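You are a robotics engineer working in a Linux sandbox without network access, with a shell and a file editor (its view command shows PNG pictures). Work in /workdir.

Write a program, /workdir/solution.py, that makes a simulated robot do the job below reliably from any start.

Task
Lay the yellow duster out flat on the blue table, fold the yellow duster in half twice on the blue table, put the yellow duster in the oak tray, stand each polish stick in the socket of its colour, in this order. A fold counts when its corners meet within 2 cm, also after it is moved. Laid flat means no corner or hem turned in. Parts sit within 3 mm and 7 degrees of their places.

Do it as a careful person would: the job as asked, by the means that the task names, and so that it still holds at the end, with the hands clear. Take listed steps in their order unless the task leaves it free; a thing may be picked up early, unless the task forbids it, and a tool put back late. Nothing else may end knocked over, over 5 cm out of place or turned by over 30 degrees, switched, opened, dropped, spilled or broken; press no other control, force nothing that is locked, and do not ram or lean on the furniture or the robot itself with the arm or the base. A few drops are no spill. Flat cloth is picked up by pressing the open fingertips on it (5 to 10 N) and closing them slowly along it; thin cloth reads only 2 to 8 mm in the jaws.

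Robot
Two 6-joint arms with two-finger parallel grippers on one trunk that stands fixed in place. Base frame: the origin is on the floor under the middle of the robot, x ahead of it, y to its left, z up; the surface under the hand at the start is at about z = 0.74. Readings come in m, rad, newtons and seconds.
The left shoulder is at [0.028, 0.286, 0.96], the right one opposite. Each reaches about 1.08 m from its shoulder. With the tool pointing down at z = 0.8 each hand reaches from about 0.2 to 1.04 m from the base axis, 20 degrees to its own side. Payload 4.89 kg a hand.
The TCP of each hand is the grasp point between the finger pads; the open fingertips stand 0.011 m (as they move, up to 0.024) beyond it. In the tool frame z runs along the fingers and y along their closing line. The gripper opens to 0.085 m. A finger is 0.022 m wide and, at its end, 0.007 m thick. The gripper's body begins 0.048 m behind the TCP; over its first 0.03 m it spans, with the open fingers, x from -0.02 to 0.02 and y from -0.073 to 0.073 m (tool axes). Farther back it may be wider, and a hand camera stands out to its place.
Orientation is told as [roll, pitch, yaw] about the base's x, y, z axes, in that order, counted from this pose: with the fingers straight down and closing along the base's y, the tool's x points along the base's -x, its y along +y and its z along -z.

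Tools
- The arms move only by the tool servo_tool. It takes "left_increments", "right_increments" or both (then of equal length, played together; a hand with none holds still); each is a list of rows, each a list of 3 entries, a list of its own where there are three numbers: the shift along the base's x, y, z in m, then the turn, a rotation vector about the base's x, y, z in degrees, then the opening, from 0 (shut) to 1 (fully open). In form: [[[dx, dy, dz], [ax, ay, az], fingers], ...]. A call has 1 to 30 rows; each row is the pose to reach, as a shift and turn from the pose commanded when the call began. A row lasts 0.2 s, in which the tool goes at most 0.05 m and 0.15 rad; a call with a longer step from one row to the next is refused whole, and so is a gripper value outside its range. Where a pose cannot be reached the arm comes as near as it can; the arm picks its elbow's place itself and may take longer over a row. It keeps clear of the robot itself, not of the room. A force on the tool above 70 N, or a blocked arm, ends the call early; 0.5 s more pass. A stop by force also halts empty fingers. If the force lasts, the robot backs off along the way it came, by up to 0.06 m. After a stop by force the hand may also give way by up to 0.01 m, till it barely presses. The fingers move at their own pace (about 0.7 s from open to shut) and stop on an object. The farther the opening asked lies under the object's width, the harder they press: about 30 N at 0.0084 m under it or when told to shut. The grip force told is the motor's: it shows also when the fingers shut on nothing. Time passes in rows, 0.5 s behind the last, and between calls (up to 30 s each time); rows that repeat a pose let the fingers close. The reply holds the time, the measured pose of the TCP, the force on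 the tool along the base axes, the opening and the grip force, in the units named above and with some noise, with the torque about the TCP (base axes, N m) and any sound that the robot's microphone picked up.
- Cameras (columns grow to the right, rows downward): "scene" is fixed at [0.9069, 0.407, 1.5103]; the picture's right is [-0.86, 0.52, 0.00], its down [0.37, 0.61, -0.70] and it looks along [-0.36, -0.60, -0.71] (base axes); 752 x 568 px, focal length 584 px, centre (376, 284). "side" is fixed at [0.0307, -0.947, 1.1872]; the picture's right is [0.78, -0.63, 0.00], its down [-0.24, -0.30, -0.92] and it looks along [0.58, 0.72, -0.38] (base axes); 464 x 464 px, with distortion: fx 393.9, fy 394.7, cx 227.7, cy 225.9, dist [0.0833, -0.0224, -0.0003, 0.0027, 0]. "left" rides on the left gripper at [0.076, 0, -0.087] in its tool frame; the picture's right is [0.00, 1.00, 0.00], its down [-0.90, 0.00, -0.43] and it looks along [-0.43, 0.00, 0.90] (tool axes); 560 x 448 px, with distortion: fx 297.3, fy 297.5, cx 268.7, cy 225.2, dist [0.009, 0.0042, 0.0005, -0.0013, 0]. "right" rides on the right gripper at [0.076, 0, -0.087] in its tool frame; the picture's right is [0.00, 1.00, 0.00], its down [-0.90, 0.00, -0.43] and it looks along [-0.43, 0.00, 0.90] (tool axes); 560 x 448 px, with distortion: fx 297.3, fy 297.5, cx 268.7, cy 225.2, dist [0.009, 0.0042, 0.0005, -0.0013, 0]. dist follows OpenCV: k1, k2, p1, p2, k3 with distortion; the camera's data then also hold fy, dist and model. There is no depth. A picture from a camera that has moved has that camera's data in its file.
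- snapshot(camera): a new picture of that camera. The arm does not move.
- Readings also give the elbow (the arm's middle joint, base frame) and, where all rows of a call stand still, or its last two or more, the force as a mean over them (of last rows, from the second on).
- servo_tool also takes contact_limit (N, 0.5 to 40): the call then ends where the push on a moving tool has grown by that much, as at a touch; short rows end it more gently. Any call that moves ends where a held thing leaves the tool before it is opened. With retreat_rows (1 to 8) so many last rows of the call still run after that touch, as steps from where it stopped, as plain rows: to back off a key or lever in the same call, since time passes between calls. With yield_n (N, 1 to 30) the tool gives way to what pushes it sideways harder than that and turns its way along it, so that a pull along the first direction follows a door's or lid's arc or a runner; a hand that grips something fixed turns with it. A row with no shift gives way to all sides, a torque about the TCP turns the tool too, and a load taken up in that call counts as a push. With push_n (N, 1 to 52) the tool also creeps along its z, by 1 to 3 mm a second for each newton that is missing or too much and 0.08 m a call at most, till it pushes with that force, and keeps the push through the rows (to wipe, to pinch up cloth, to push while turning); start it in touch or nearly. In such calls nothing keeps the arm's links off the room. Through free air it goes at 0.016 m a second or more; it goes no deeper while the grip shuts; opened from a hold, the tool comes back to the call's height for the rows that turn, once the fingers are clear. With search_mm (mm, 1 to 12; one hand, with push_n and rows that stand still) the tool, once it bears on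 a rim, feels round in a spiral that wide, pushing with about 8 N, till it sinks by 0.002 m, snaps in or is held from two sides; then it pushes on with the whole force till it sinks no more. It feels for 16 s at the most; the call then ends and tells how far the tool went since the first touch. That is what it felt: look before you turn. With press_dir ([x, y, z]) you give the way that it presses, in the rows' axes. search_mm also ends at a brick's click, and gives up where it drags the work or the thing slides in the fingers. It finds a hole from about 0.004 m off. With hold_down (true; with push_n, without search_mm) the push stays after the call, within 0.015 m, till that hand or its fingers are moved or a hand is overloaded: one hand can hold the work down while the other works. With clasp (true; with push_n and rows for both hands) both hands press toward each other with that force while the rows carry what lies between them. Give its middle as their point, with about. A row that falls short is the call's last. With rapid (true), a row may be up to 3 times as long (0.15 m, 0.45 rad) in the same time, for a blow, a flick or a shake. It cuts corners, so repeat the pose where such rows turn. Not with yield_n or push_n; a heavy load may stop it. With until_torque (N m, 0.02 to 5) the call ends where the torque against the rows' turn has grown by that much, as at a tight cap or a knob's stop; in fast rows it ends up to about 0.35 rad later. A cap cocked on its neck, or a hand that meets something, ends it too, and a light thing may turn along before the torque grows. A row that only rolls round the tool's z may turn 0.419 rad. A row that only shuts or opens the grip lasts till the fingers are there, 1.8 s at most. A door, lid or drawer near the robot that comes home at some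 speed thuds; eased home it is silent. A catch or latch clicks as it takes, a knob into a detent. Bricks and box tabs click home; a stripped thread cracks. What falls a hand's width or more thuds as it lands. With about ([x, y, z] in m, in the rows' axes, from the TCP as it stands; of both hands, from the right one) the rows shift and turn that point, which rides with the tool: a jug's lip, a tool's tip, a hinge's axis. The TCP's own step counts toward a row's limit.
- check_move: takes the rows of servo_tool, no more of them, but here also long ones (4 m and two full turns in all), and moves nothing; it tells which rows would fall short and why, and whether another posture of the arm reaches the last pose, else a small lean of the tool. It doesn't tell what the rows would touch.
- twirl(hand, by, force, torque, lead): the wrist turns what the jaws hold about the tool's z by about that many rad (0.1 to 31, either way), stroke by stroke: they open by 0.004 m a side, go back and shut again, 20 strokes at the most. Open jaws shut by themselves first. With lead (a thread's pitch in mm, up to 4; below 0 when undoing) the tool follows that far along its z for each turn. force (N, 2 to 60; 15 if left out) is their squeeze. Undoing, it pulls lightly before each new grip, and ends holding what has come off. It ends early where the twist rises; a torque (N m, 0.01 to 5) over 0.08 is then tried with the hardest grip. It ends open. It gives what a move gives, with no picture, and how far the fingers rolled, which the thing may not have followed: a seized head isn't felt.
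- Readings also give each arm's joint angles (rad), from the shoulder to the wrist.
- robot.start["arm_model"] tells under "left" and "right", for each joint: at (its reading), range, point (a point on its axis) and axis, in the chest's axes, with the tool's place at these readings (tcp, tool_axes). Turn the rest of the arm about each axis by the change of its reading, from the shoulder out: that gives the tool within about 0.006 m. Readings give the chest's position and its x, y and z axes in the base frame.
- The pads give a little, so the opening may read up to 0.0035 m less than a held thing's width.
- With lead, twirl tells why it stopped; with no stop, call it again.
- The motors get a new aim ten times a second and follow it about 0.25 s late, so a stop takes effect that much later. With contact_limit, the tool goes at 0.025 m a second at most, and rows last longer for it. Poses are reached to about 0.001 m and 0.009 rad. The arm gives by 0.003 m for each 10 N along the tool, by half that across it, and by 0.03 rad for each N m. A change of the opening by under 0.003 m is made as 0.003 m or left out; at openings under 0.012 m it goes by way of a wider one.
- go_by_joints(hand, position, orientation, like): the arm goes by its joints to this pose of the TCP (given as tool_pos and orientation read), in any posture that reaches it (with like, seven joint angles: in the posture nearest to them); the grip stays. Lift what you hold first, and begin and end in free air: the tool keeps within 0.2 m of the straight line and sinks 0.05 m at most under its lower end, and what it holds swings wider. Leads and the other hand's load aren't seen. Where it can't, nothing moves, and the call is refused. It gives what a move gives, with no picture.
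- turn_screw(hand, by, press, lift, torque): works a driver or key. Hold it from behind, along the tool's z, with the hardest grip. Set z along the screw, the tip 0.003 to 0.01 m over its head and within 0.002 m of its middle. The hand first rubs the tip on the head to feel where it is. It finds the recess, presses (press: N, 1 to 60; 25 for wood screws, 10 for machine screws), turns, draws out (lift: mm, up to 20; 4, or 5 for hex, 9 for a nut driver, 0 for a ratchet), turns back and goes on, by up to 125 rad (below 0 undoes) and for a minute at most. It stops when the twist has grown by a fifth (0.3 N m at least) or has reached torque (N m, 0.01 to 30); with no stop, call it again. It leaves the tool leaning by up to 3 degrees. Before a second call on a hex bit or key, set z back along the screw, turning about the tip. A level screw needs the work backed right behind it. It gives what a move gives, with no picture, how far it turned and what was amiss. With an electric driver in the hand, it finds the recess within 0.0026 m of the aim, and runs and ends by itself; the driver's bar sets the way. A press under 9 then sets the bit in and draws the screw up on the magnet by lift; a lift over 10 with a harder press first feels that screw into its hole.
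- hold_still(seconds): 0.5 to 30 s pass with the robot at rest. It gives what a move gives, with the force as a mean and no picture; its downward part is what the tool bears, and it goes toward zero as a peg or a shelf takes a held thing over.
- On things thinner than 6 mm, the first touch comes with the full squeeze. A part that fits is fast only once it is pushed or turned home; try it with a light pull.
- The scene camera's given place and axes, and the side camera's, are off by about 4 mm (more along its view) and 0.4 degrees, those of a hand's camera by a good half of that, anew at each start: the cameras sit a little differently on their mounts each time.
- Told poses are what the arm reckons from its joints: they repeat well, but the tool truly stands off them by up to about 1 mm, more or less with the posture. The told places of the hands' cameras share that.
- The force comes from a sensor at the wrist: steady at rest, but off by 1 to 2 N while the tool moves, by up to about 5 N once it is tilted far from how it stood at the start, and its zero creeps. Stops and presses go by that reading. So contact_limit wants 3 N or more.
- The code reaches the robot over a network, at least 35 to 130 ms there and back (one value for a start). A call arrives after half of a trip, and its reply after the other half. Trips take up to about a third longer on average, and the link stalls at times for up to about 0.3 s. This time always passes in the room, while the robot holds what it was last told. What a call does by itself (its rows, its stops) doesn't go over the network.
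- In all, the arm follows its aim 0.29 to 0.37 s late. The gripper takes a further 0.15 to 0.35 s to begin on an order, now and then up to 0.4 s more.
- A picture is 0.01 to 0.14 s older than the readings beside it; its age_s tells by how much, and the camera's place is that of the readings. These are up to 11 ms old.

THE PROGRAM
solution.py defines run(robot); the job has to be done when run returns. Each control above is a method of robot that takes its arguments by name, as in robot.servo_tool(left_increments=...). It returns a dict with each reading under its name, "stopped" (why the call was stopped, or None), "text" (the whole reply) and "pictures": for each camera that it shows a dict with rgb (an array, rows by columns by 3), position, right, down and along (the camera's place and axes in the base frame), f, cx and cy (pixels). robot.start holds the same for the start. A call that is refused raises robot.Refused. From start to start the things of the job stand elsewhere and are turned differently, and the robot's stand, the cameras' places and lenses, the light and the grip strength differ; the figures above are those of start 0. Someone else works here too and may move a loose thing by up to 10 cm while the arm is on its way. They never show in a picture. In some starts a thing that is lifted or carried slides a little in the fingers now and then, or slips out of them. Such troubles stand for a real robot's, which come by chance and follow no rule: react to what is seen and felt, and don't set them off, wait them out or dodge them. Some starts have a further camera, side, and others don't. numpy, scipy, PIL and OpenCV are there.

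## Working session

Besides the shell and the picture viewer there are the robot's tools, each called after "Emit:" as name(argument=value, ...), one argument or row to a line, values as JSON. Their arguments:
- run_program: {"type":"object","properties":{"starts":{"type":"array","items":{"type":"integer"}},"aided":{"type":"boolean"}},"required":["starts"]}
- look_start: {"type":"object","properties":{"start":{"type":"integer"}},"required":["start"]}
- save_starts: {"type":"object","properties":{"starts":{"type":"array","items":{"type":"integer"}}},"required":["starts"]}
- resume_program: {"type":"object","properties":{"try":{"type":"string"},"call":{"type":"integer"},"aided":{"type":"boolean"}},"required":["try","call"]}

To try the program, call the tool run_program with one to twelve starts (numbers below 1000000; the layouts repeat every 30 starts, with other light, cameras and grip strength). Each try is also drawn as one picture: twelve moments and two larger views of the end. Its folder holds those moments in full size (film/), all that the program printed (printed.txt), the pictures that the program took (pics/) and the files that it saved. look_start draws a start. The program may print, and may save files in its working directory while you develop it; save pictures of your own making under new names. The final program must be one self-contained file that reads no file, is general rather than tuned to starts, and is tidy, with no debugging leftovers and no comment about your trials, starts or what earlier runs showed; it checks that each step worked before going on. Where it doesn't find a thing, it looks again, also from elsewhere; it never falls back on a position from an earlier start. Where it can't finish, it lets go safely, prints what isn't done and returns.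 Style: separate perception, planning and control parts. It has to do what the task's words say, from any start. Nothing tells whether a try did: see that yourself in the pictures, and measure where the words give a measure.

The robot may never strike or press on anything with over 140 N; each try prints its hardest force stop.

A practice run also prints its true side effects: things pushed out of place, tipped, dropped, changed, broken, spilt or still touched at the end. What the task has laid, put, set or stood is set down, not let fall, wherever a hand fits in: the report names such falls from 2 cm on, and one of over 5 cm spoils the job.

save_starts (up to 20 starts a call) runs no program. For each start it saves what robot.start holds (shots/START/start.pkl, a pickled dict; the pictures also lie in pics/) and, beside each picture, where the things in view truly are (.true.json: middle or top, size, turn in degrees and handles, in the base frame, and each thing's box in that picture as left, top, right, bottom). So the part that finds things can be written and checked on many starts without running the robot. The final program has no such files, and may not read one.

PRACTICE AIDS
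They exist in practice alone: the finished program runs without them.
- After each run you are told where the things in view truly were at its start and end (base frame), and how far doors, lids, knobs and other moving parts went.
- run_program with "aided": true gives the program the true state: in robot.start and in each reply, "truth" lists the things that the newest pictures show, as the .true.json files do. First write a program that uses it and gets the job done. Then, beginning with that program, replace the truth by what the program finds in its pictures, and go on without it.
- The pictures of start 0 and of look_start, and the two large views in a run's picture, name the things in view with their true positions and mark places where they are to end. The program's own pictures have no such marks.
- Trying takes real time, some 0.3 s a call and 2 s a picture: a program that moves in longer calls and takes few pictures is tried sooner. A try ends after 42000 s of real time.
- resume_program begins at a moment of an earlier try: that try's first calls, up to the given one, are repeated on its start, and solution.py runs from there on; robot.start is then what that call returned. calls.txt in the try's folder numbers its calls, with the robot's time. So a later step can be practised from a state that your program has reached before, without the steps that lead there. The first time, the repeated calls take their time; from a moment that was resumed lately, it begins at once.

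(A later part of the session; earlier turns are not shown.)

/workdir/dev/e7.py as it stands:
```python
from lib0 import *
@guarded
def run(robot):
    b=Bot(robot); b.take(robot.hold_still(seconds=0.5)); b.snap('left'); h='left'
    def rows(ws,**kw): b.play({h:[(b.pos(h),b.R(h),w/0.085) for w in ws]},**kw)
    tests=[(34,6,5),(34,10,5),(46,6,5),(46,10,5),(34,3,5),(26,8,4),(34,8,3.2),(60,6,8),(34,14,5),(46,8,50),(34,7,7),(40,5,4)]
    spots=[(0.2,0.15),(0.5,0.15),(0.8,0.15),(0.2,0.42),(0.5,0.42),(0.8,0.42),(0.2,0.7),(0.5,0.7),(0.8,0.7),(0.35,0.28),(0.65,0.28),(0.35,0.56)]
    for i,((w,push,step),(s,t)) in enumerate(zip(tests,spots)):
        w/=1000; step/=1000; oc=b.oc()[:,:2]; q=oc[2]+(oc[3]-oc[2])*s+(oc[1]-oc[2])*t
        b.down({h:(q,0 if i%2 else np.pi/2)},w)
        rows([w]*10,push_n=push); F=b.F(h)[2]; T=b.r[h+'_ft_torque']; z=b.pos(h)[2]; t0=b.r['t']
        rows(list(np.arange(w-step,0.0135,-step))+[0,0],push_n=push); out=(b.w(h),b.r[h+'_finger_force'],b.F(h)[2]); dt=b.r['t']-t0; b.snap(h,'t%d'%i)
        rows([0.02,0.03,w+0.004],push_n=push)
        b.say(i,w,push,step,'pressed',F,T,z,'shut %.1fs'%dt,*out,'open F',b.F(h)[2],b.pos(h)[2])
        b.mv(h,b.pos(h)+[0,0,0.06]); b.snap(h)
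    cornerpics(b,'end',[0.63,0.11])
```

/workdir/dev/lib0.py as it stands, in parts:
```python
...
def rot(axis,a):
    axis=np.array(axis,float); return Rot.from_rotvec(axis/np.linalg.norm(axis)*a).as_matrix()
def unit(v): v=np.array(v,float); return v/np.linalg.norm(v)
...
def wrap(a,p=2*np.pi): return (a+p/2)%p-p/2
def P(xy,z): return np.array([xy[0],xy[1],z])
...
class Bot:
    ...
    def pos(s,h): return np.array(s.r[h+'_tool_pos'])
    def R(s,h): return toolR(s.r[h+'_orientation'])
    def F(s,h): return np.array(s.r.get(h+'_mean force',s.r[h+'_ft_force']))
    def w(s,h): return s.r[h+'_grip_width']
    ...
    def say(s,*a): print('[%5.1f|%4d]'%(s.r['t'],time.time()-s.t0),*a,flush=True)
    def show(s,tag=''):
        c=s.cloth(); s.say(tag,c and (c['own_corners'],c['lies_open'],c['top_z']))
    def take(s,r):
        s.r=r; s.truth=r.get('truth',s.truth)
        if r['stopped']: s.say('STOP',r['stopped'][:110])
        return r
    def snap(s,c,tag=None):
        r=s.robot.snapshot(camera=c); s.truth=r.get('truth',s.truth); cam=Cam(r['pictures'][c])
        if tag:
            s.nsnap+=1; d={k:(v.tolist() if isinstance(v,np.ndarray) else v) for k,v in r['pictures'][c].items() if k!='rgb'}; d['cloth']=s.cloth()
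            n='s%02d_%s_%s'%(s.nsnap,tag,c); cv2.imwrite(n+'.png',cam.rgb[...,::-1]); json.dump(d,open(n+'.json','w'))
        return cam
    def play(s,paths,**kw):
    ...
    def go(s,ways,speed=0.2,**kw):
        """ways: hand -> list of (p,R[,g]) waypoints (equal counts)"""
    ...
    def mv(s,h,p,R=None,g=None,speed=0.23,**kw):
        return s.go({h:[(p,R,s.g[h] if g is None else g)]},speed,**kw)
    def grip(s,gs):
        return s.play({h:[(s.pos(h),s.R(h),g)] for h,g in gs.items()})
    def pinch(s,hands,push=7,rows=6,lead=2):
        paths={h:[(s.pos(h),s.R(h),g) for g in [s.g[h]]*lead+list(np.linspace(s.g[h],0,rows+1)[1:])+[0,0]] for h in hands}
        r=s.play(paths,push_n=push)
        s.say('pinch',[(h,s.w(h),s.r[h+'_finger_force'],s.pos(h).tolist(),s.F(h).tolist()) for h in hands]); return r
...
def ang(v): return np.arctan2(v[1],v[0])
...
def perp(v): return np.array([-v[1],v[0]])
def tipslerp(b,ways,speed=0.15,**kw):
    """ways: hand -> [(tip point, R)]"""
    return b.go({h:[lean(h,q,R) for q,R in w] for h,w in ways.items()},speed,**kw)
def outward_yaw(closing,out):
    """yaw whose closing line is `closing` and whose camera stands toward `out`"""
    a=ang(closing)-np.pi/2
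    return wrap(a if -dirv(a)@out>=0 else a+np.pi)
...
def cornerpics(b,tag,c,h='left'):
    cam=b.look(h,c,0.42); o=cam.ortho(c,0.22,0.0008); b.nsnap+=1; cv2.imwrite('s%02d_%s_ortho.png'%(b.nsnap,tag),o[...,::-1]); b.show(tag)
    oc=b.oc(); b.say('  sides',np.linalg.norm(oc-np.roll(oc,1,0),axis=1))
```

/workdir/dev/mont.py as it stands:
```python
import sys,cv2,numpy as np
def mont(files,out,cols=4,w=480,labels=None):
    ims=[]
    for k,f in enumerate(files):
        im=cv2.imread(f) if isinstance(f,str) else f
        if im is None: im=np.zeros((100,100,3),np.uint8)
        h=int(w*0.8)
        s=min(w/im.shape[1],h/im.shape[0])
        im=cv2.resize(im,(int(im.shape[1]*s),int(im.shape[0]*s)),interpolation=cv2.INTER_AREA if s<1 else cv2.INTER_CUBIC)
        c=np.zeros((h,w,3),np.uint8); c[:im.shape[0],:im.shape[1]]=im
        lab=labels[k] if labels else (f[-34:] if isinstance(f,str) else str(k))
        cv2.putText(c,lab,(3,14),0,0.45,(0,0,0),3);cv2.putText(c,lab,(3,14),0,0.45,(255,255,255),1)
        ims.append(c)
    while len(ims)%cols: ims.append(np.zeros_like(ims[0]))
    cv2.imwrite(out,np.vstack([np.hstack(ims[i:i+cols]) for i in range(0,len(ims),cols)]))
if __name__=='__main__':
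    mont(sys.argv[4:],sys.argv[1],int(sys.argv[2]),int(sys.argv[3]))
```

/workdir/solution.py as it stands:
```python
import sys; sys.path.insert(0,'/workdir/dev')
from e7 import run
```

View /workdir/v/a.jpg

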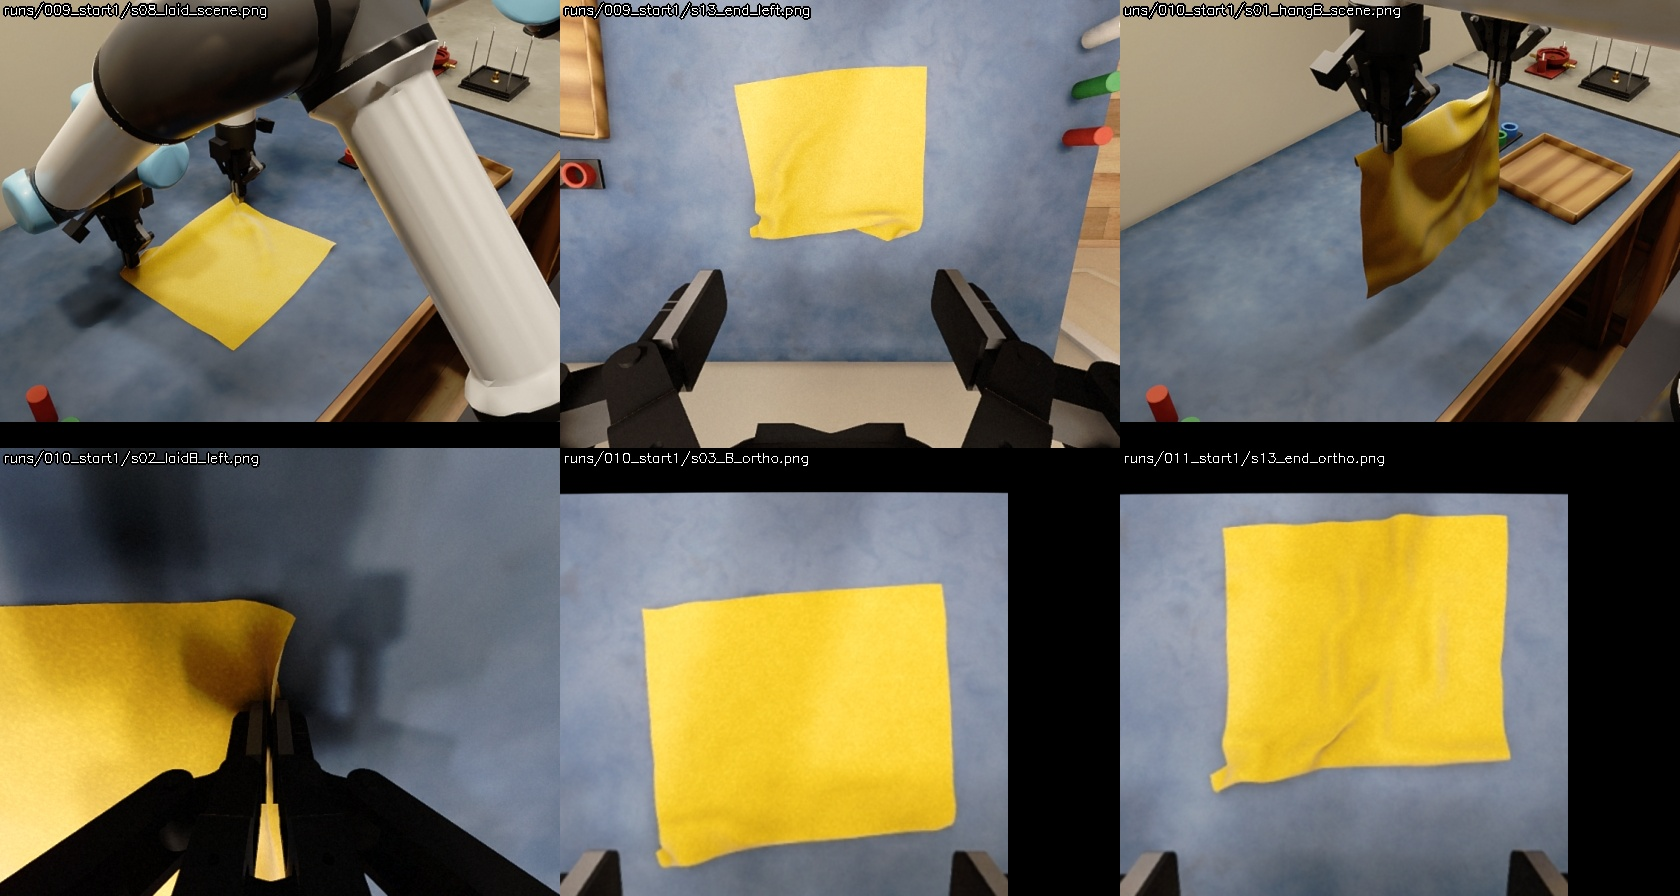

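```bash
cd /workdir; cat >> dev/lib0.py <<'EOF'
def pinch3(b,hands,push=7,step=0.006,lead=9):
    w0=min(b.g[h] for h in hands)*0.085; t=b.r['t']
    steps=[w for w in np.arange(w0-step,0.0135,-step)]
    def rows(hs,ws): b.play({h:[(b.pos(h),b.R(h),w/0.085) for w in ws] for h in hs},push_n=push)
    rows(hands,[w0]*lead+steps+[0,0])
    out=[(b.w(h),b.r[h+'_finger_force']) for h in hands]
    for i in range(3):
        weak=[h for h in hands if b.r[h+'_finger_force']<15]
        if not weak: break
        for h in weak: rows([h],[b.w(h)+0.0035,0,0])
        out+=[(b.w(h),b.r[h+'_finger_force']) for h in weak]
    b.say('pinch %.1fs'%(b.r['t']-t),out)
    return all(b.w(h)>0.001 for h in hands)
Bot.pinch=pinch3
def pressdrag(b,spec,shift,push=3,w=0.03,speed=0.08):
    b.down(spec,w); hs=list(spec); n=int(np.linalg.norm(shift)/(speed*0.2))+1
    b.play({h:[(b.pos(h),b.R(h),b.g[h])]*6+[(b.pos(h)+P(shift,0)*k/n,b.R(h),b.g[h]) for k in range(1,n+1)] for h in hs},push_n=push)
    b.say('dragged',[(b.F(h).tolist(),b.pos(h)[2]) for h in hs])
    b.go({h:[(b.pos(h)+[0,0,0.06],None)] for h in hs},0.15)
EOF
cat > dev/e8.py <<'EOF'
from lib0 import *
@guarded
def run(robot):
    b=Bot(robot); b.take(robot.hold_still(seconds=0.5)); b.snap('left'); C=np.array([0.55,0.11]); LR=('left','right')
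    oc=b.oc()[:,:2]; m=oc.mean(0)
    pressdrag(b,{'left':(oc[2]+[0.03,-0.035],0),'right':(oc[3]+[0.03,0.035],0)},[-0.12,0])
    b.park('right'); cornerpics(b,'drag',C)
    oc=b.oc()[:,:2]; a=(oc[1]+oc[2])/2; c=(oc[0]+oc[3])/2; e=unit(a-c); n=-perp(e)
    a=a-e*0.015; c=c+e*0.015; d=np.linalg.norm(a-c)
    b.down({'left':(a,outward_yaw(n,e)),'right':(c,outward_yaw(n,-e))},0.046)
    ok=b.pinch(LR); b.snap('left','pinched')
    if not ok: return
    Rs={h:b.R(h) for h in LR}; m=(a+c)/2; sg={'left':1,'right':-1}
    def run(pts,speed): tipslerp(b,{h:[(P(m+n*s+e*sg[h]*d/2,TZ+z),Rs[h]) for s,z in pts] for h in LR},speed)
    run([(0,0.15)],0.1); b.snap('scene','hang'); b.show('hang')
    run([(0.02,0.12),(0.13,0.03),(0.17,0.012),(0.17,0.006)],0.08); b.snap('left','laid'); b.show('laid')
    b.grip({h:0.35 for h in LR}); b.snap('left','open')
    b.go({h:[(b.pos(h)+[0,0,0.06],None)] for h in LR},0.1); b.park('right'); C=m+n*0.09; cornerpics(b,'fold1',C); b.snap('scene','fold1')
    oc=b.oc()[:,:2]; q=oc.mean(0)+n*0.07
    b.down({'left':(q,outward_yaw(e,-n))},0.046); b.pinch(['left']); b.snap('left','pinched2')
    b.mv('left',b.pos('left')+[0,0,0.15],speed=0.1); b.snap('scene','hang2'); b.show('hang2')
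EOF
sed -i 's/e7/e8/' solution.py; cat solution.py
```

```text
import sys; sys.path.insert(0,'/workdir/dev')
from e8 import run
```

Emit:
resume_program(
  try="010_start1",
  call=79,
  aided=true,
)

```text
start 1: the program ran to its end; ended at 217 s after 27 calls; force stops 0; side effects: duster is still touched; picture: runs/012_start1/film.png
truly, at the start (base frame, m): yellow duster middle [0.486, 0.227, 0.758], its own corners [[0.535, 0.279, 0.741], [0.533, 0.14, 0.741], [0.447, 0.232, 0.782], [0.448, 0.306, 0.741]], 35% lying open; blue table top [0.648, -0.055, 0.74], turned -90.0 degrees; duster tray top [0.464, -0.326, 0.745], turned -95.0 degrees; red polish stick middle [0.619, 0.07, 0.77], turned -119.0 degrees; white polish stick middle [0.634, 0.364, 0.77], turned -109.0 degrees; green polish stick middle [0.709, 0.196, 0.77], turned -141.0 degrees; blue polish stick middle [0.727, 0.38, 0.77], turned 157.0 degrees; oak tray middle [0.464, -0.326, 0.754], turned -95.0 degrees; polish stick stand middle [0.638, -0.345, 0.754], turned -90.0 degrees
truly, at the end (base frame, m): yellow duster middle [0.651, 0.131, 0.805], its own corners [[0.713, 0.045, 0.741], [0.601, 0.184, 0.741], [0.584, 0.163, 0.743], [0.591, 0.101, 0.771]], 22% lying open; blue table top [0.648, -0.055, 0.74], turned -90.0 degrees; duster tray top [0.464, -0.326, 0.745], turned -95.0 degrees; red polish stick middle [0.578, 0.51, 0.77], turned -87.0 degrees; white polish stick middle [0.438, 0.51, 0.77], turned -103.0 degrees; green polish stick middle [0.508, 0.51, 0.77], turned -123.0 degrees; oak tray middle [0.464, -0.326, 0.754], turned -95.0 degrees
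```

```bash
cd /workdir; cat runs/012_start1/log.txt; python3 dev/mont.py v/a.jpg 3 520 runs/012_start1/s*.png
```

```text
[172.4|  25] dragged [([0.5, 0.2, 2.9], np.float64(0.7656)), ([1.0, 0.1, 3.4], np.float64(0.7646))]
[179.9|  41] drag ([[0.687, -0.017, 0.741], [0.642, 0.241, 0.759], [0.374, 0.255, 0.741], [0.4, -0.038, 0.741]], 0.99, 0.759)
[179.9|  41]   sides [0.288, 0.263, 0.269, 0.294]
[189.9|  86] pinch 5.9s [(0.002, 36.1), (0.0023, 35.7)]
[192.3| 109] hang ([[0.542, -0.039, 0.765], [0.524, 0.234, 0.752], [0.492, 0.275, 0.783], [0.537, -0.014, 0.756]], 0.09, 0.905)
[196.3| 140] laid ([[0.595, -0.032, 0.742], [0.574, 0.227, 0.741], [0.567, 0.282, 0.741], [0.59, -0.011, 0.743]], 0.51, 0.764)
[206.9| 171] fold1 ([[0.594, -0.032, 0.742], [0.574, 0.227, 0.741], [0.566, 0.282, 0.741], [0.585, -0.01, 0.742]], 0.52, 0.759)
[206.9| 171]   sides [0.024, 0.26, 0.056, 0.293]
[214.0| 209] pinch 4.7s [(0.002, 34.2)]
[216.4| 231] hang2 ([[0.713, 0.045, 0.741], [0.601, 0.184, 0.741], [0.584, 0.163, 0.744], [0.591, 0.102, 0.771]], 0.22, 0.902)
```

View /workdir/v/a.jpg

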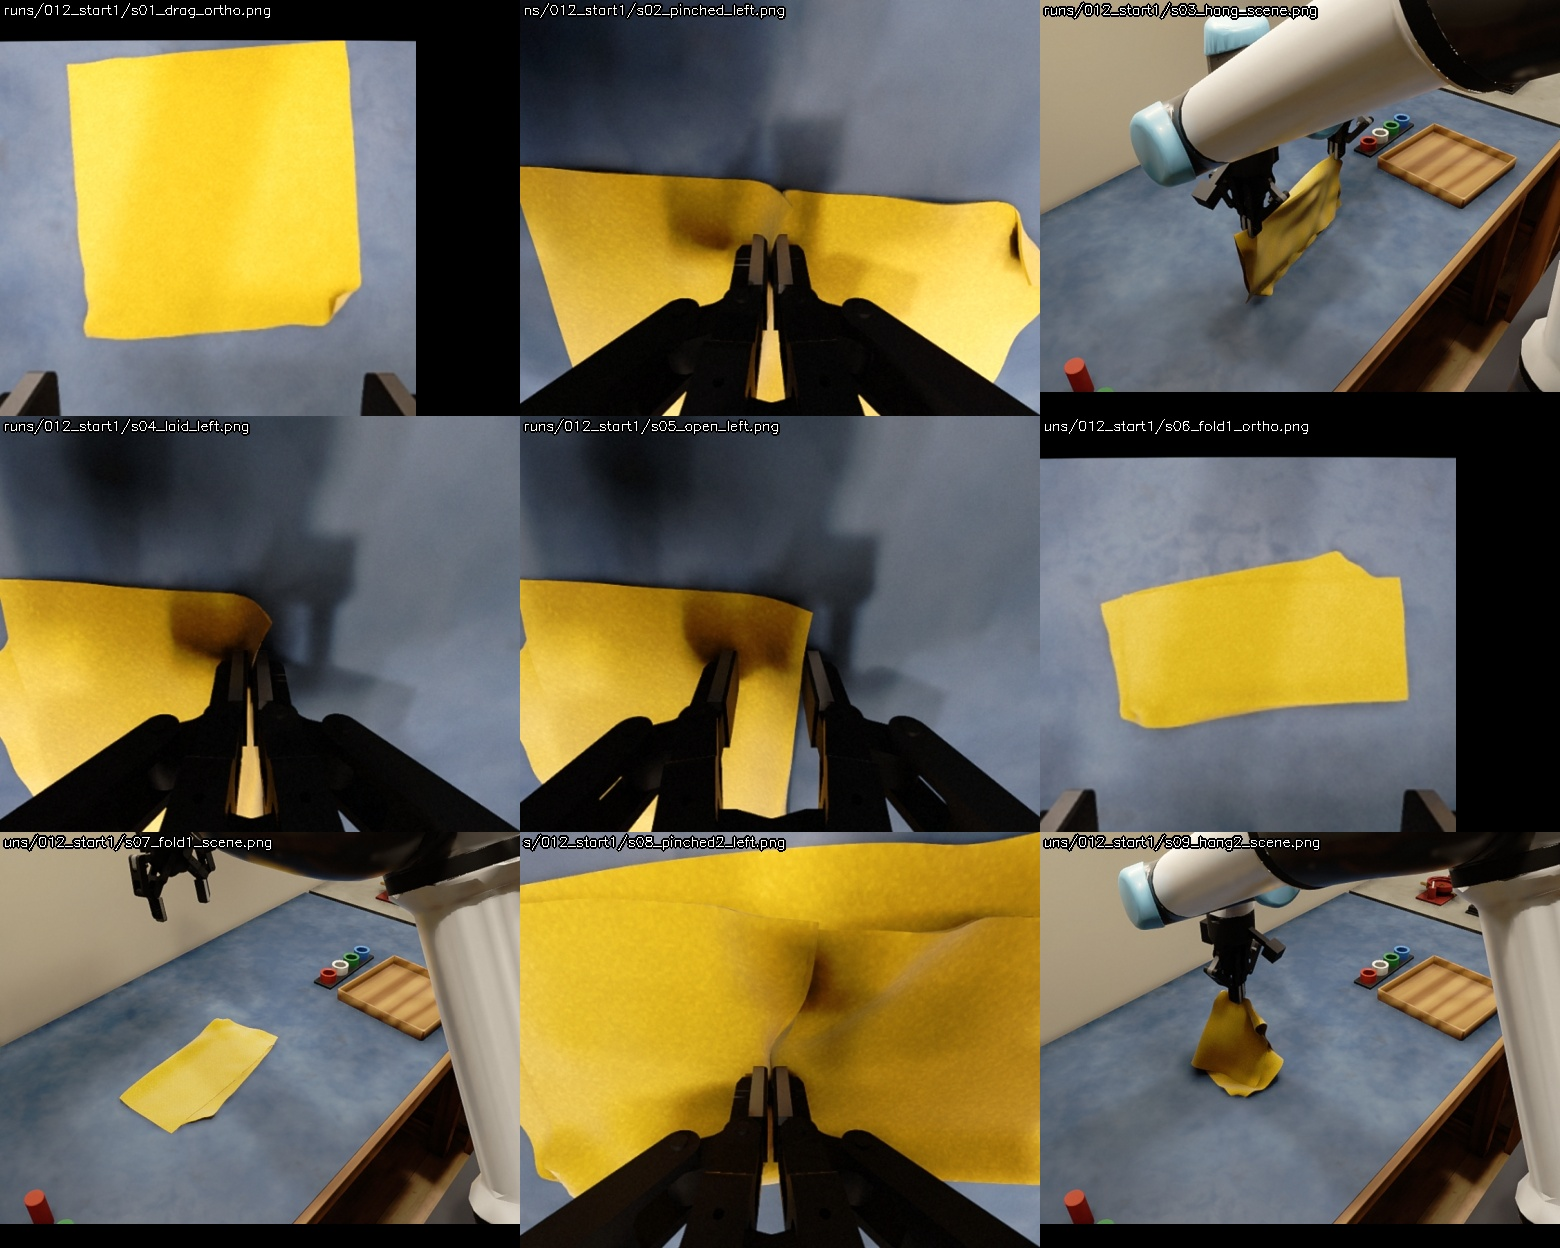

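```bash
cd /workdir; tail -n 14 runs/012_start1/calls.txt | cut -c1-150; cat > dev/e9.py <<'EOF'
from lib0 import *
@guarded
def run(robot):
    b=Bot(robot); b.take(robot.hold_still(seconds=0.5)); b.snap('left'); h='left'
    def rows(ws,**kw): b.play({h:[(b.pos(h),b.R(h),w/0.085) for w in ws]},**kw)
    tests=[((0.655,0.04),0,46,18),((0.645,0.12),0,70,10),((0.645,0.2),0,46,30),((0.578,0.04),0,46,8),((0.715,0.12),0,46,8),((0.66,0.08),np.pi/2,85,7)]
    for i,(q,yaw,w,push) in enumerate(tests):
        w/=1000
        b.down({h:(q,yaw)},w); b.snap(h,'d%d'%i)
        b.say(i,q,w,push); b.pinch([h],push); b.snap(h,'t%d'%i)
        rows([0.02,0.03,0.04,min(0.085,w+0.002),min(0.085,w+0.002)],push_n=5)
        b.mv(h,b.pos(h)+[0,0,0.06])
    cornerpics(b,'end',[0.63,0.11])
EOF
sed -i 's/e8/e9/' solution.py
```

```text
93 196.3 s servo_tool
94 196.4 s snapshot
95 197.9 s servo_tool
96 197.9 s snapshot
97 199.5 s servo_tool
98 203.9 s servo_tool
99 206.9 s servo_tool
100 207.0 s snapshot
101 207.2 s snapshot
102 209.3 s servo_tool
103 214.0 s servo_tool
104 214.1 s snapshot
105 216.4 s servo_tool
106 216.5 s snapshot
```

Emit:
resume_program(
  try="012_start1",
  call=101,
  aided=true,
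)

```text
start 1: the program ran to its end; ended at 304 s after 43 calls; force stops 0; side effects: none; picture: runs/013_start1/film.png
truly, at the start (base frame, m): yellow duster middle [0.486, 0.227, 0.758], its own corners [[0.535, 0.279, 0.741], [0.533, 0.14, 0.741], [0.447, 0.232, 0.782], [0.448, 0.306, 0.741]], 35% lying open; blue table top [0.648, -0.055, 0.74], turned -90.0 degrees; duster tray top [0.464, -0.326, 0.745], turned -95.0 degrees; red polish stick middle [0.619, 0.07, 0.77], turned -119.0 degrees; white polish stick middle [0.634, 0.364, 0.77], turned -109.0 degrees; green polish stick middle [0.709, 0.196, 0.77], turned -141.0 degrees; blue polish stick middle [0.727, 0.38, 0.77], turned 157.0 degrees; oak tray middle [0.464, -0.326, 0.754], turned -95.0 degrees; polish stick stand middle [0.638, -0.345, 0.754], turned -90.0 degrees
truly, at the end (base frame, m): yellow duster middle [0.642, 0.119, 0.747], its own corners [[0.638, -0.039, 0.741], [0.588, 0.21, 0.741], [0.577, 0.257, 0.742], [0.618, -0.014, 0.742]], 41% lying open; blue table top [0.648, -0.055, 0.74], turned -90.0 degrees; duster tray top [0.464, -0.326, 0.745], turned -95.0 degrees; red polish stick middle [0.578, 0.51, 0.77], turned -87.0 degrees; white polish stick middle [0.438, 0.51, 0.77], turned -103.0 degrees; green polish stick middle [0.508, 0.51, 0.77], turned -123.0 degrees; oak tray middle [0.464, -0.326, 0.754], turned -95.0 degrees
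```

```bash
cd /workdir; cat runs/013_start1/log.txt; python3 dev/mont.py v/a.jpg 4 400 runs/013_start1/s*.png
```

```text
[210.4|   9] 0 (0.655, 0.04) 0.046 18
[222.4| 129] pinch 12.0s [(0.0079, 7.1), (0.002, 35.7)]
[228.2| 161] 1 (0.645, 0.12) 0.07 10
[234.8| 197] pinch 6.6s [(0.0096, 34.2)]
[240.4| 222] 2 (0.645, 0.2) 0.046 30
[252.3| 283] pinch 11.9s [(0.0023, 13.1), (0.002, 36.1)]
[258.5| 308] 3 (0.578, 0.04) 0.046 8
[264.4| 340] pinch 5.9s [(0.002, 34.3)]
[269.6| 363] 4 (0.715, 0.12) 0.046 8
[275.4| 389] pinch 5.8s [(0.002, 36.2)]
[282.6| 412] 5 (0.66, 0.08) 0.085 7
[296.7| 515] pinch 14.1s [(0.004, 10.1), (0.0036, 35.5)]
[303.9| 549] end ([[0.638, -0.039, 0.741], [0.588, 0.21, 0.741], [0.577, 0.257, 0.742], [0.618, -0.014, 0.742]], 0.41, 0.778)
[303.9| 549]   sides [0.032, 0.254, 0.048, 0.274]
```

View /workdir/v/a.jpg

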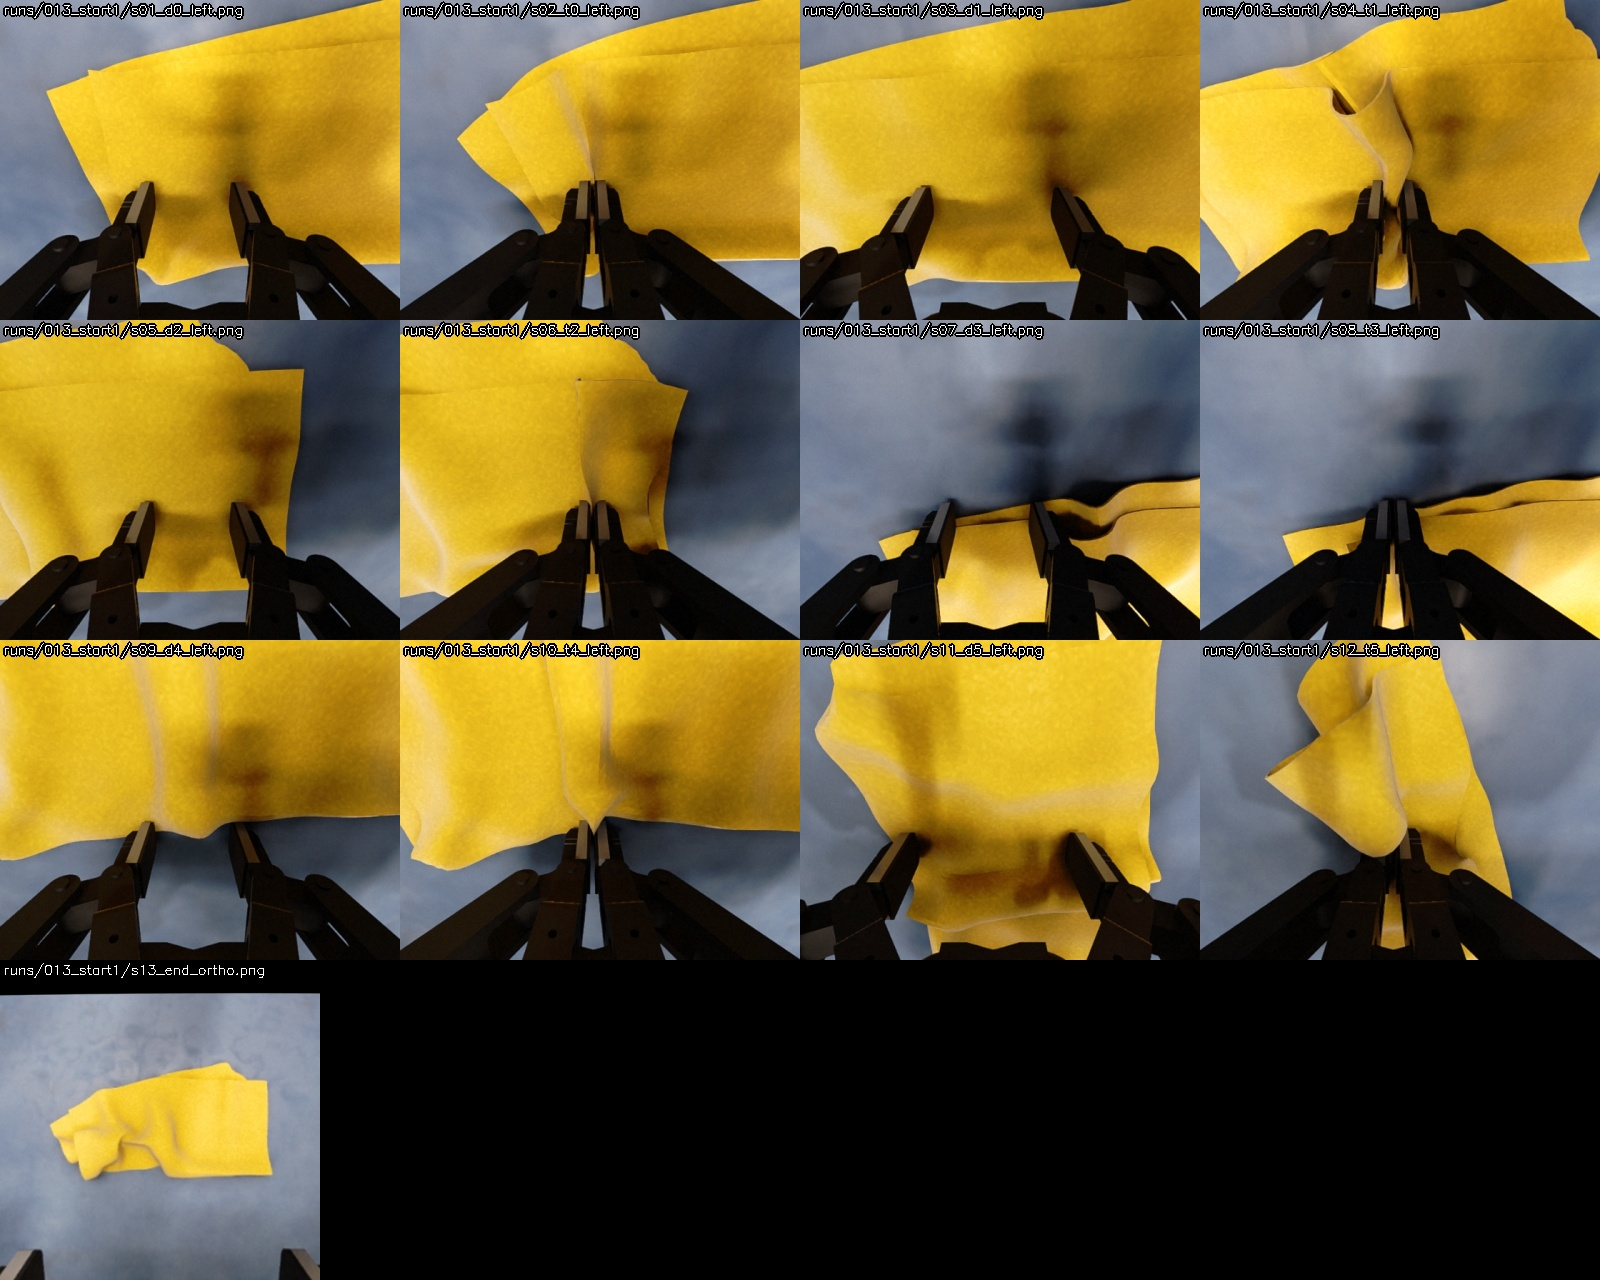

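```bash
cd /workdir; sed -n 78,90p runs/012_start1/calls.txt | cut -c1-150; cat >> dev/lib0.py <<'EOF'
def variant():
    n=int(os.path.basename(os.getcwd()).split('_')[0]); return n-int(open('/workdir/dev/variant').read())
EOF
echo 14 > dev/variant
cat > dev/e10.py <<'EOF'
from lib0 import *
LR=('left','right'); SG={'left':1,'right':-1}
def relay(b,i,j,C,mg,inset,w=0.046):
    oc=b.oc()[:,:2]
    if oc[i][1]<oc[j][1]: i,j=j,i
    e=unit(oc[i]-oc[j]); n=perp(e); n*=np.sign(n@(oc.mean(0)-oc[i]))
    spec={h:(k+ein*(mg+w/2)+n*inset,outward_yaw(ein,np.array([-1.,0]))) for h,k,ein in(('left',oc[i],-e),('right',oc[j],e))}
    b.down(spec,w); ok=b.pinch(LR); b.snap('left','pinched')
    if not ok: return
    m=np.array([np.sign(-n[0]),0.]); turn=wrap(ang(m)-ang(-n)); d=np.linalg.norm(spec['left'][0]-spec['right'][0])-w-0.004
    Rs={h:rot([0,0,1],turn)@b.R(h) for h in spec}
    def at(s,z,dd=0): return {h:(P(C+m*s+np.array([0,SG[h]*(d+dd)/2]),TZ+z),Rs[h]) for h in spec}
    def run(pts,speed): tipslerp(b,{h:[p[h] for p in pts] for h in spec},speed)
    run([{h:(b.tippos(h)+[0,0,0.05]-SG[h]*P(e,0)*w/2,b.R(h)) for h in spec},at(-0.13,0.33)],0.15); b.snap('scene','hang'); b.say('hang',b.F('left'),b.F('right'),b.w('left'),b.w('right'))
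    run([at(-0.16,0.29),at(-0.12,0.24),at(0.11,0.035),at(0.135,0.03),at(0.135,0.004,-0.02)],0.12); b.snap('left','laid')
    b.play({h:[(b.pos(h),b.R(h),0)]*8+[(b.pos(h)+[0,SG[h]*(ww/2+0.01*ww/w),0],b.R(h),ww/0.085) for ww in list(np.linspace(0.014,w,6))+[w,w]] for h in LR},push_n=5)
    b.say('open',b.F('left'),b.F('right')); b.snap('left','open')
    b.go({h:[(b.pos(h)+[0,0,0.07],None)] for h in LR},0.15); b.park('right')
    cornerpics(b,'end',C)
@guarded
def run(robot):
    b=Bot(robot); b.take(robot.hold_still(seconds=0.5)); b.snap('left'); C=np.array([0.55,0.11])
    relay(b,2,3,C,*[(0.008,0.012),(0.025,0.012)][variant()])
EOF
sed -i 's/e9/e10/' solution.py
```

```text
78 163.8 s servo_tool
79 163.8 s snapshot
80 164.9 s hold_still
81 165.0 s snapshot
82 168.9 s servo_tool
83 172.4 s servo_tool
84 173.7 s servo_tool
85 177.6 s servo_tool
86 179.9 s servo_tool
87 179.9 s snapshot
88 184.0 s servo_tool
89 189.9 s servo_tool
90 190.0 s snapshot
```

Emit:
resume_program(
  try="012_start1",
  call=87,
  aided=true,
)

```text
start 1: the program ran to its end; ended at 191 s after 5 calls; force stops 0; side effects: duster is still touched; picture: runs/014_start1/film.png
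truly, at the start (base frame, m): yellow duster middle [0.486, 0.227, 0.758], its own corners [[0.535, 0.279, 0.741], [0.533, 0.14, 0.741], [0.447, 0.232, 0.782], [0.448, 0.306, 0.741]], 35% lying open; blue table top [0.648, -0.055, 0.74], turned -90.0 degrees; duster tray top [0.464, -0.326, 0.745], turned -95.0 degrees; red polish stick middle [0.619, 0.07, 0.77], turned -119.0 degrees; white polish stick middle [0.634, 0.364, 0.77], turned -109.0 degrees; green polish stick middle [0.709, 0.196, 0.77], turned -141.0 degrees; blue polish stick middle [0.727, 0.38, 0.77], turned 157.0 degrees; oak tray middle [0.464, -0.326, 0.754], turned -95.0 degrees; polish stick stand middle [0.638, -0.345, 0.754], turned -90.0 degrees
truly, at the end (base frame, m): yellow duster middle [0.523, 0.105, 0.742], its own corners [[0.674, -0.03, 0.741], [0.629, 0.23, 0.758], [0.364, 0.231, 0.741], [0.399, -0.022, 0.741]], 93% lying open; blue table top [0.648, -0.055, 0.74], turned -90.0 degrees; duster tray top [0.464, -0.326, 0.745], turned -95.0 degrees; red polish stick middle [0.578, 0.51, 0.77], turned -87.0 degrees; white polish stick middle [0.438, 0.51, 0.77], turned -103.0 degrees; green polish stick middle [0.508, 0.51, 0.77], turned -123.0 degrees; oak tray middle [0.464, -0.326, 0.754], turned -95.0 degrees; polish stick stand middle [0.638, -0.345, 0.754], turned -90.0 degrees
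```

Emit:
resume_program(
  try="012_start1",
  call=87,
  aided=true,
)

```text
start 1: the program ran to its end; ended at 193 s after 5 calls; force stops 0; side effects: duster is still touched; picture: runs/015_start1/film.png
truly, at the start (base frame, m): yellow duster middle [0.486, 0.227, 0.758], its own corners [[0.535, 0.279, 0.741], [0.533, 0.14, 0.741], [0.447, 0.232, 0.782], [0.448, 0.306, 0.741]], 35% lying open; blue table top [0.648, -0.055, 0.74], turned -90.0 degrees; duster tray top [0.464, -0.326, 0.745], turned -95.0 degrees; red polish stick middle [0.619, 0.07, 0.77], turned -119.0 degrees; white polish stick middle [0.634, 0.364, 0.77], turned -109.0 degrees; green polish stick middle [0.709, 0.196, 0.77], turned -141.0 degrees; blue polish stick middle [0.727, 0.38, 0.77], turned 157.0 degrees; oak tray middle [0.464, -0.326, 0.754], turned -95.0 degrees; polish stick stand middle [0.638, -0.345, 0.754], turned -90.0 degrees
truly, at the end (base frame, m): yellow duster middle [0.519, 0.106, 0.742], its own corners [[0.674, -0.025, 0.741], [0.621, 0.234, 0.759], [0.352, 0.225, 0.741], [0.4, -0.028, 0.741]], 94% lying open; blue table top [0.648, -0.055, 0.74], turned -90.0 degrees; duster tray top [0.464, -0.326, 0.745], turned -95.0 degrees; red polish stick middle [0.578, 0.51, 0.77], turned -87.0 degrees; white polish stick middle [0.438, 0.51, 0.77], turned -103.0 degrees; green polish stick middle [0.508, 0.51, 0.77], turned -123.0 degrees; oak tray middle [0.464, -0.326, 0.754], turned -95.0 degrees; polish stick stand middle [0.638, -0.345, 0.754], turned -90.0 degrees
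```

```bash
cd /workdir; cat runs/01[45]_start1/log.txt; stat -c '%y %n' runs/01[45]_start1/s0[15]*.png; python3 dev/mont.py v/a.jpg 5 380 runs/01[45]_start1/s*.png
```

```text
[191.3|  48] pinch 6.3s [(0.0, 29.0), (0.0023, 35.7)]
[192.6|  53] pinch 7.6s [(0.0, 27.4), (0.0023, 26.2)]
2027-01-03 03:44:05.232675085 +0000 runs/014_start1/s01_pinched_left.png
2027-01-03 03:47:06.048666965 +0000 runs/015_start1/s01_pinched_left.png
```

View /workdir/v/a.jpg

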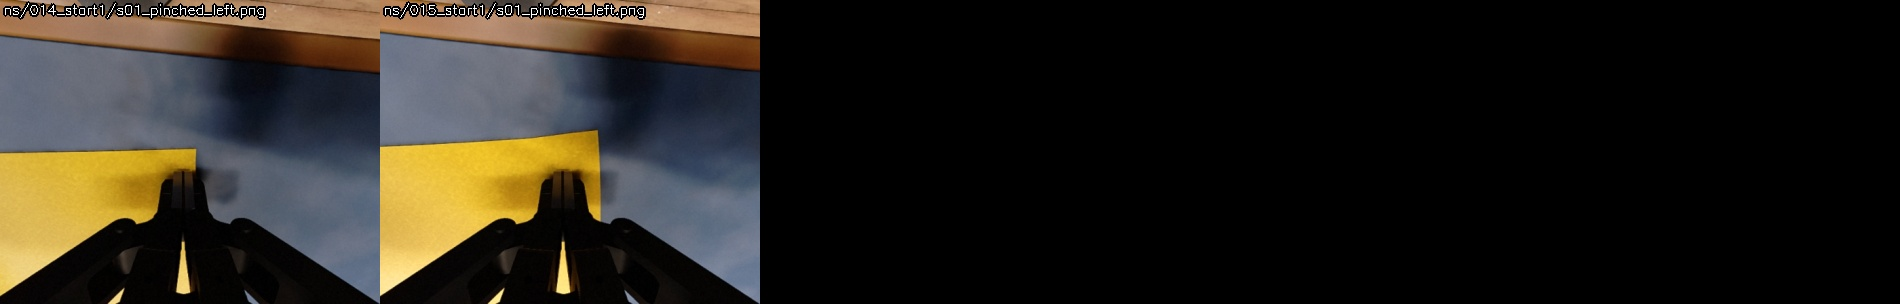

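```bash
cd /workdir; cat >> dev/lib0.py <<'EOF'
def pinch4(b,hands,push=7,step=0.006,lead=9,anchor=None):
    w0=min(b.g[h] for h in hands)*0.085; t=b.r['t']; anchor=anchor or {}
    steps=[w for w in np.arange(w0-step,0.0135,-step)]
    def rows(hs,ws,a): b.play({h:[(b.pos(h)+P(a.get(h,[0,0]),0)*(w0-w)/2,b.R(h),w/0.085) for w in ws] for h in hs},push_n=push)
    rows(hands,[w0]*lead+steps+[0,0],anchor)
    out=[(b.w(h),b.r[h+'_finger_force']) for h in hands]
    for i in range(3):
        weak=[h for h in hands if b.r[h+'_finger_force']<15]
        if not weak: break
        for h in weak: rows([h],[b.w(h)+0.0035,0,0],{})
        out+=[(b.w(h),b.r[h+'_finger_force']) for h in weak]
    b.say('pinch %.1fs'%(b.r['t']-t),out)
    return all(b.w(h)>0.001 for h in hands)
Bot.pinch=pinch4
EOF
echo 16 > dev/variant
sed -i "s/ok=b.pinch(LR)/ok=b.pinch(LR,anchor={'left':-e,'right':e})/; s/-SG\[h\]\*P(e,0)\*w\/2//" dev/e10.py
```

```text
(no output)
```

Emit:
resume_program(
  try="012_start1",
  call=87,
  aided=true,
)

```text
start 1: the program ran to its end; ended at 212 s after 16 calls; force stops 0; side effects: none; picture: runs/016_start1/film.png
truly, at the start (base frame, m): yellow duster middle [0.486, 0.227, 0.758], its own corners [[0.535, 0.279, 0.741], [0.533, 0.14, 0.741], [0.447, 0.232, 0.782], [0.448, 0.306, 0.741]], 35% lying open; blue table top [0.648, -0.055, 0.74], turned -90.0 degrees; duster tray top [0.464, -0.326, 0.745], turned -95.0 degrees; red polish stick middle [0.619, 0.07, 0.77], turned -119.0 degrees; white polish stick middle [0.634, 0.364, 0.77], turned -109.0 degrees; green polish stick middle [0.709, 0.196, 0.77], turned -141.0 degrees; blue polish stick middle [0.727, 0.38, 0.77], turned 157.0 degrees; oak tray middle [0.464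, -0.326, 0.754], turned -95.0 degrees; polish stick stand middle [0.638, -0.345, 0.754], turned -90.0 degrees
truly, at the end (base frame, m): yellow duster middle [0.548, 0.108, 0.743], its own corners [[0.656, -0.036, 0.741], [0.675, 0.23, 0.765], [0.401, 0.249, 0.741], [0.405, -0.029, 0.741]], 93% lying open; blue table top [0.648, -0.055, 0.74], turned -90.0 degrees; duster tray top [0.464, -0.326, 0.745], turned -95.0 degrees; red polish stick middle [0.578, 0.51, 0.77], turned -87.0 degrees; white polish stick middle [0.438, 0.51, 0.77], turned -103.0 degrees; green polish stick middle [0.508, 0.51, 0.77], turned -123.0 degrees; oak tray middle [0.464, -0.326, 0.754], turned -95.0 degrees
```

Emit:
resume_program(
  try="012_start1",
  call=87,
  aided=true,
)

```text
start 1: the program ran to its end; ended at 210 s after 15 calls; force stops 0; side effects: none; picture: runs/017_start1/film.png
truly, at the start (base frame, m): yellow duster middle [0.486, 0.227, 0.758], its own corners [[0.535, 0.279, 0.741], [0.533, 0.14, 0.741], [0.447, 0.232, 0.782], [0.448, 0.306, 0.741]], 35% lying open; blue table top [0.648, -0.055, 0.74], turned -90.0 degrees; duster tray top [0.464, -0.326, 0.745], turned -95.0 degrees; red polish stick middle [0.619, 0.07, 0.77], turned -119.0 degrees; white polish stick middle [0.634, 0.364, 0.77], turned -109.0 degrees; green polish stick middle [0.709, 0.196, 0.77], turned -141.0 degrees; blue polish stick middle [0.727, 0.38, 0.77], turned 157.0 degrees; oak tray middle [0.464, -0.326, 0.754], turned -95.0 degrees; polish stick stand middle [0.638, -0.345, 0.754], turned -90.0 degrees
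truly, at the end (base frame, m): yellow duster middle [0.531, 0.102, 0.744], its own corners [[0.641, -0.057, 0.741], [0.66, 0.209, 0.762], [0.397, 0.252, 0.741], [0.425, -0.001, 0.741]], 88% lying open; blue table top [0.648, -0.055, 0.74], turned -90.0 degrees; duster tray top [0.464, -0.326, 0.745], turned -95.0 degrees; red polish stick middle [0.578, 0.51, 0.77], turned -87.0 degrees; white polish stick middle [0.438, 0.51, 0.77], turned -103.0 degrees; green polish stick middle [0.508, 0.51, 0.77], turned -123.0 degrees; oak tray middle [0.464, -0.326, 0.754], turned -95.0 degrees
```

```bash
cd /workdir; cat runs/01[67]_start1/log.txt; python3 dev/mont.py v/a.jpg 5 380 runs/01[67]_start1/s*.png
```

```text
[190.9|  40] pinch 5.8s [(0.0026, 10.1), (0.0023, 36.1), (0.0023, 35.7)]
[194.9|  65] hang [-0.7, 0.4, -0.8] [-0.7, 0.3, 0.3] 0.002 0.002
[204.3| 126] open [-0.81, 0.12, -0.22] [-0.21, -0.2, 0.81]
[211.8| 137] end ([[0.656, -0.036, 0.741], [0.675, 0.23, 0.765], [0.401, 0.249, 0.741], [0.405, -0.029, 0.741]], 0.93, 0.765)
[211.8| 137]   sides [0.251, 0.268, 0.276, 0.278]
[189.5|  33] pinch 4.5s [(0.0023, 25.7), (0.0023, 36.1)]
[193.5|  59] hang [-0.7, 0.4, -0.5] [-0.6, -0.3, 0.2] 0.002 0.002
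[202.9| 115] open [-0.51, 0.17, -0.35] [-0.05, -0.13, 0.51]
[210.4| 134] end ([[0.641, -0.057, 0.741], [0.66, 0.209, 0.762], [0.397, 0.252, 0.741], [0.425, -0.001, 0.741]], 0.88, 0.77)
[210.4| 134]   sides [0.223, 0.268, 0.267, 0.255]
```

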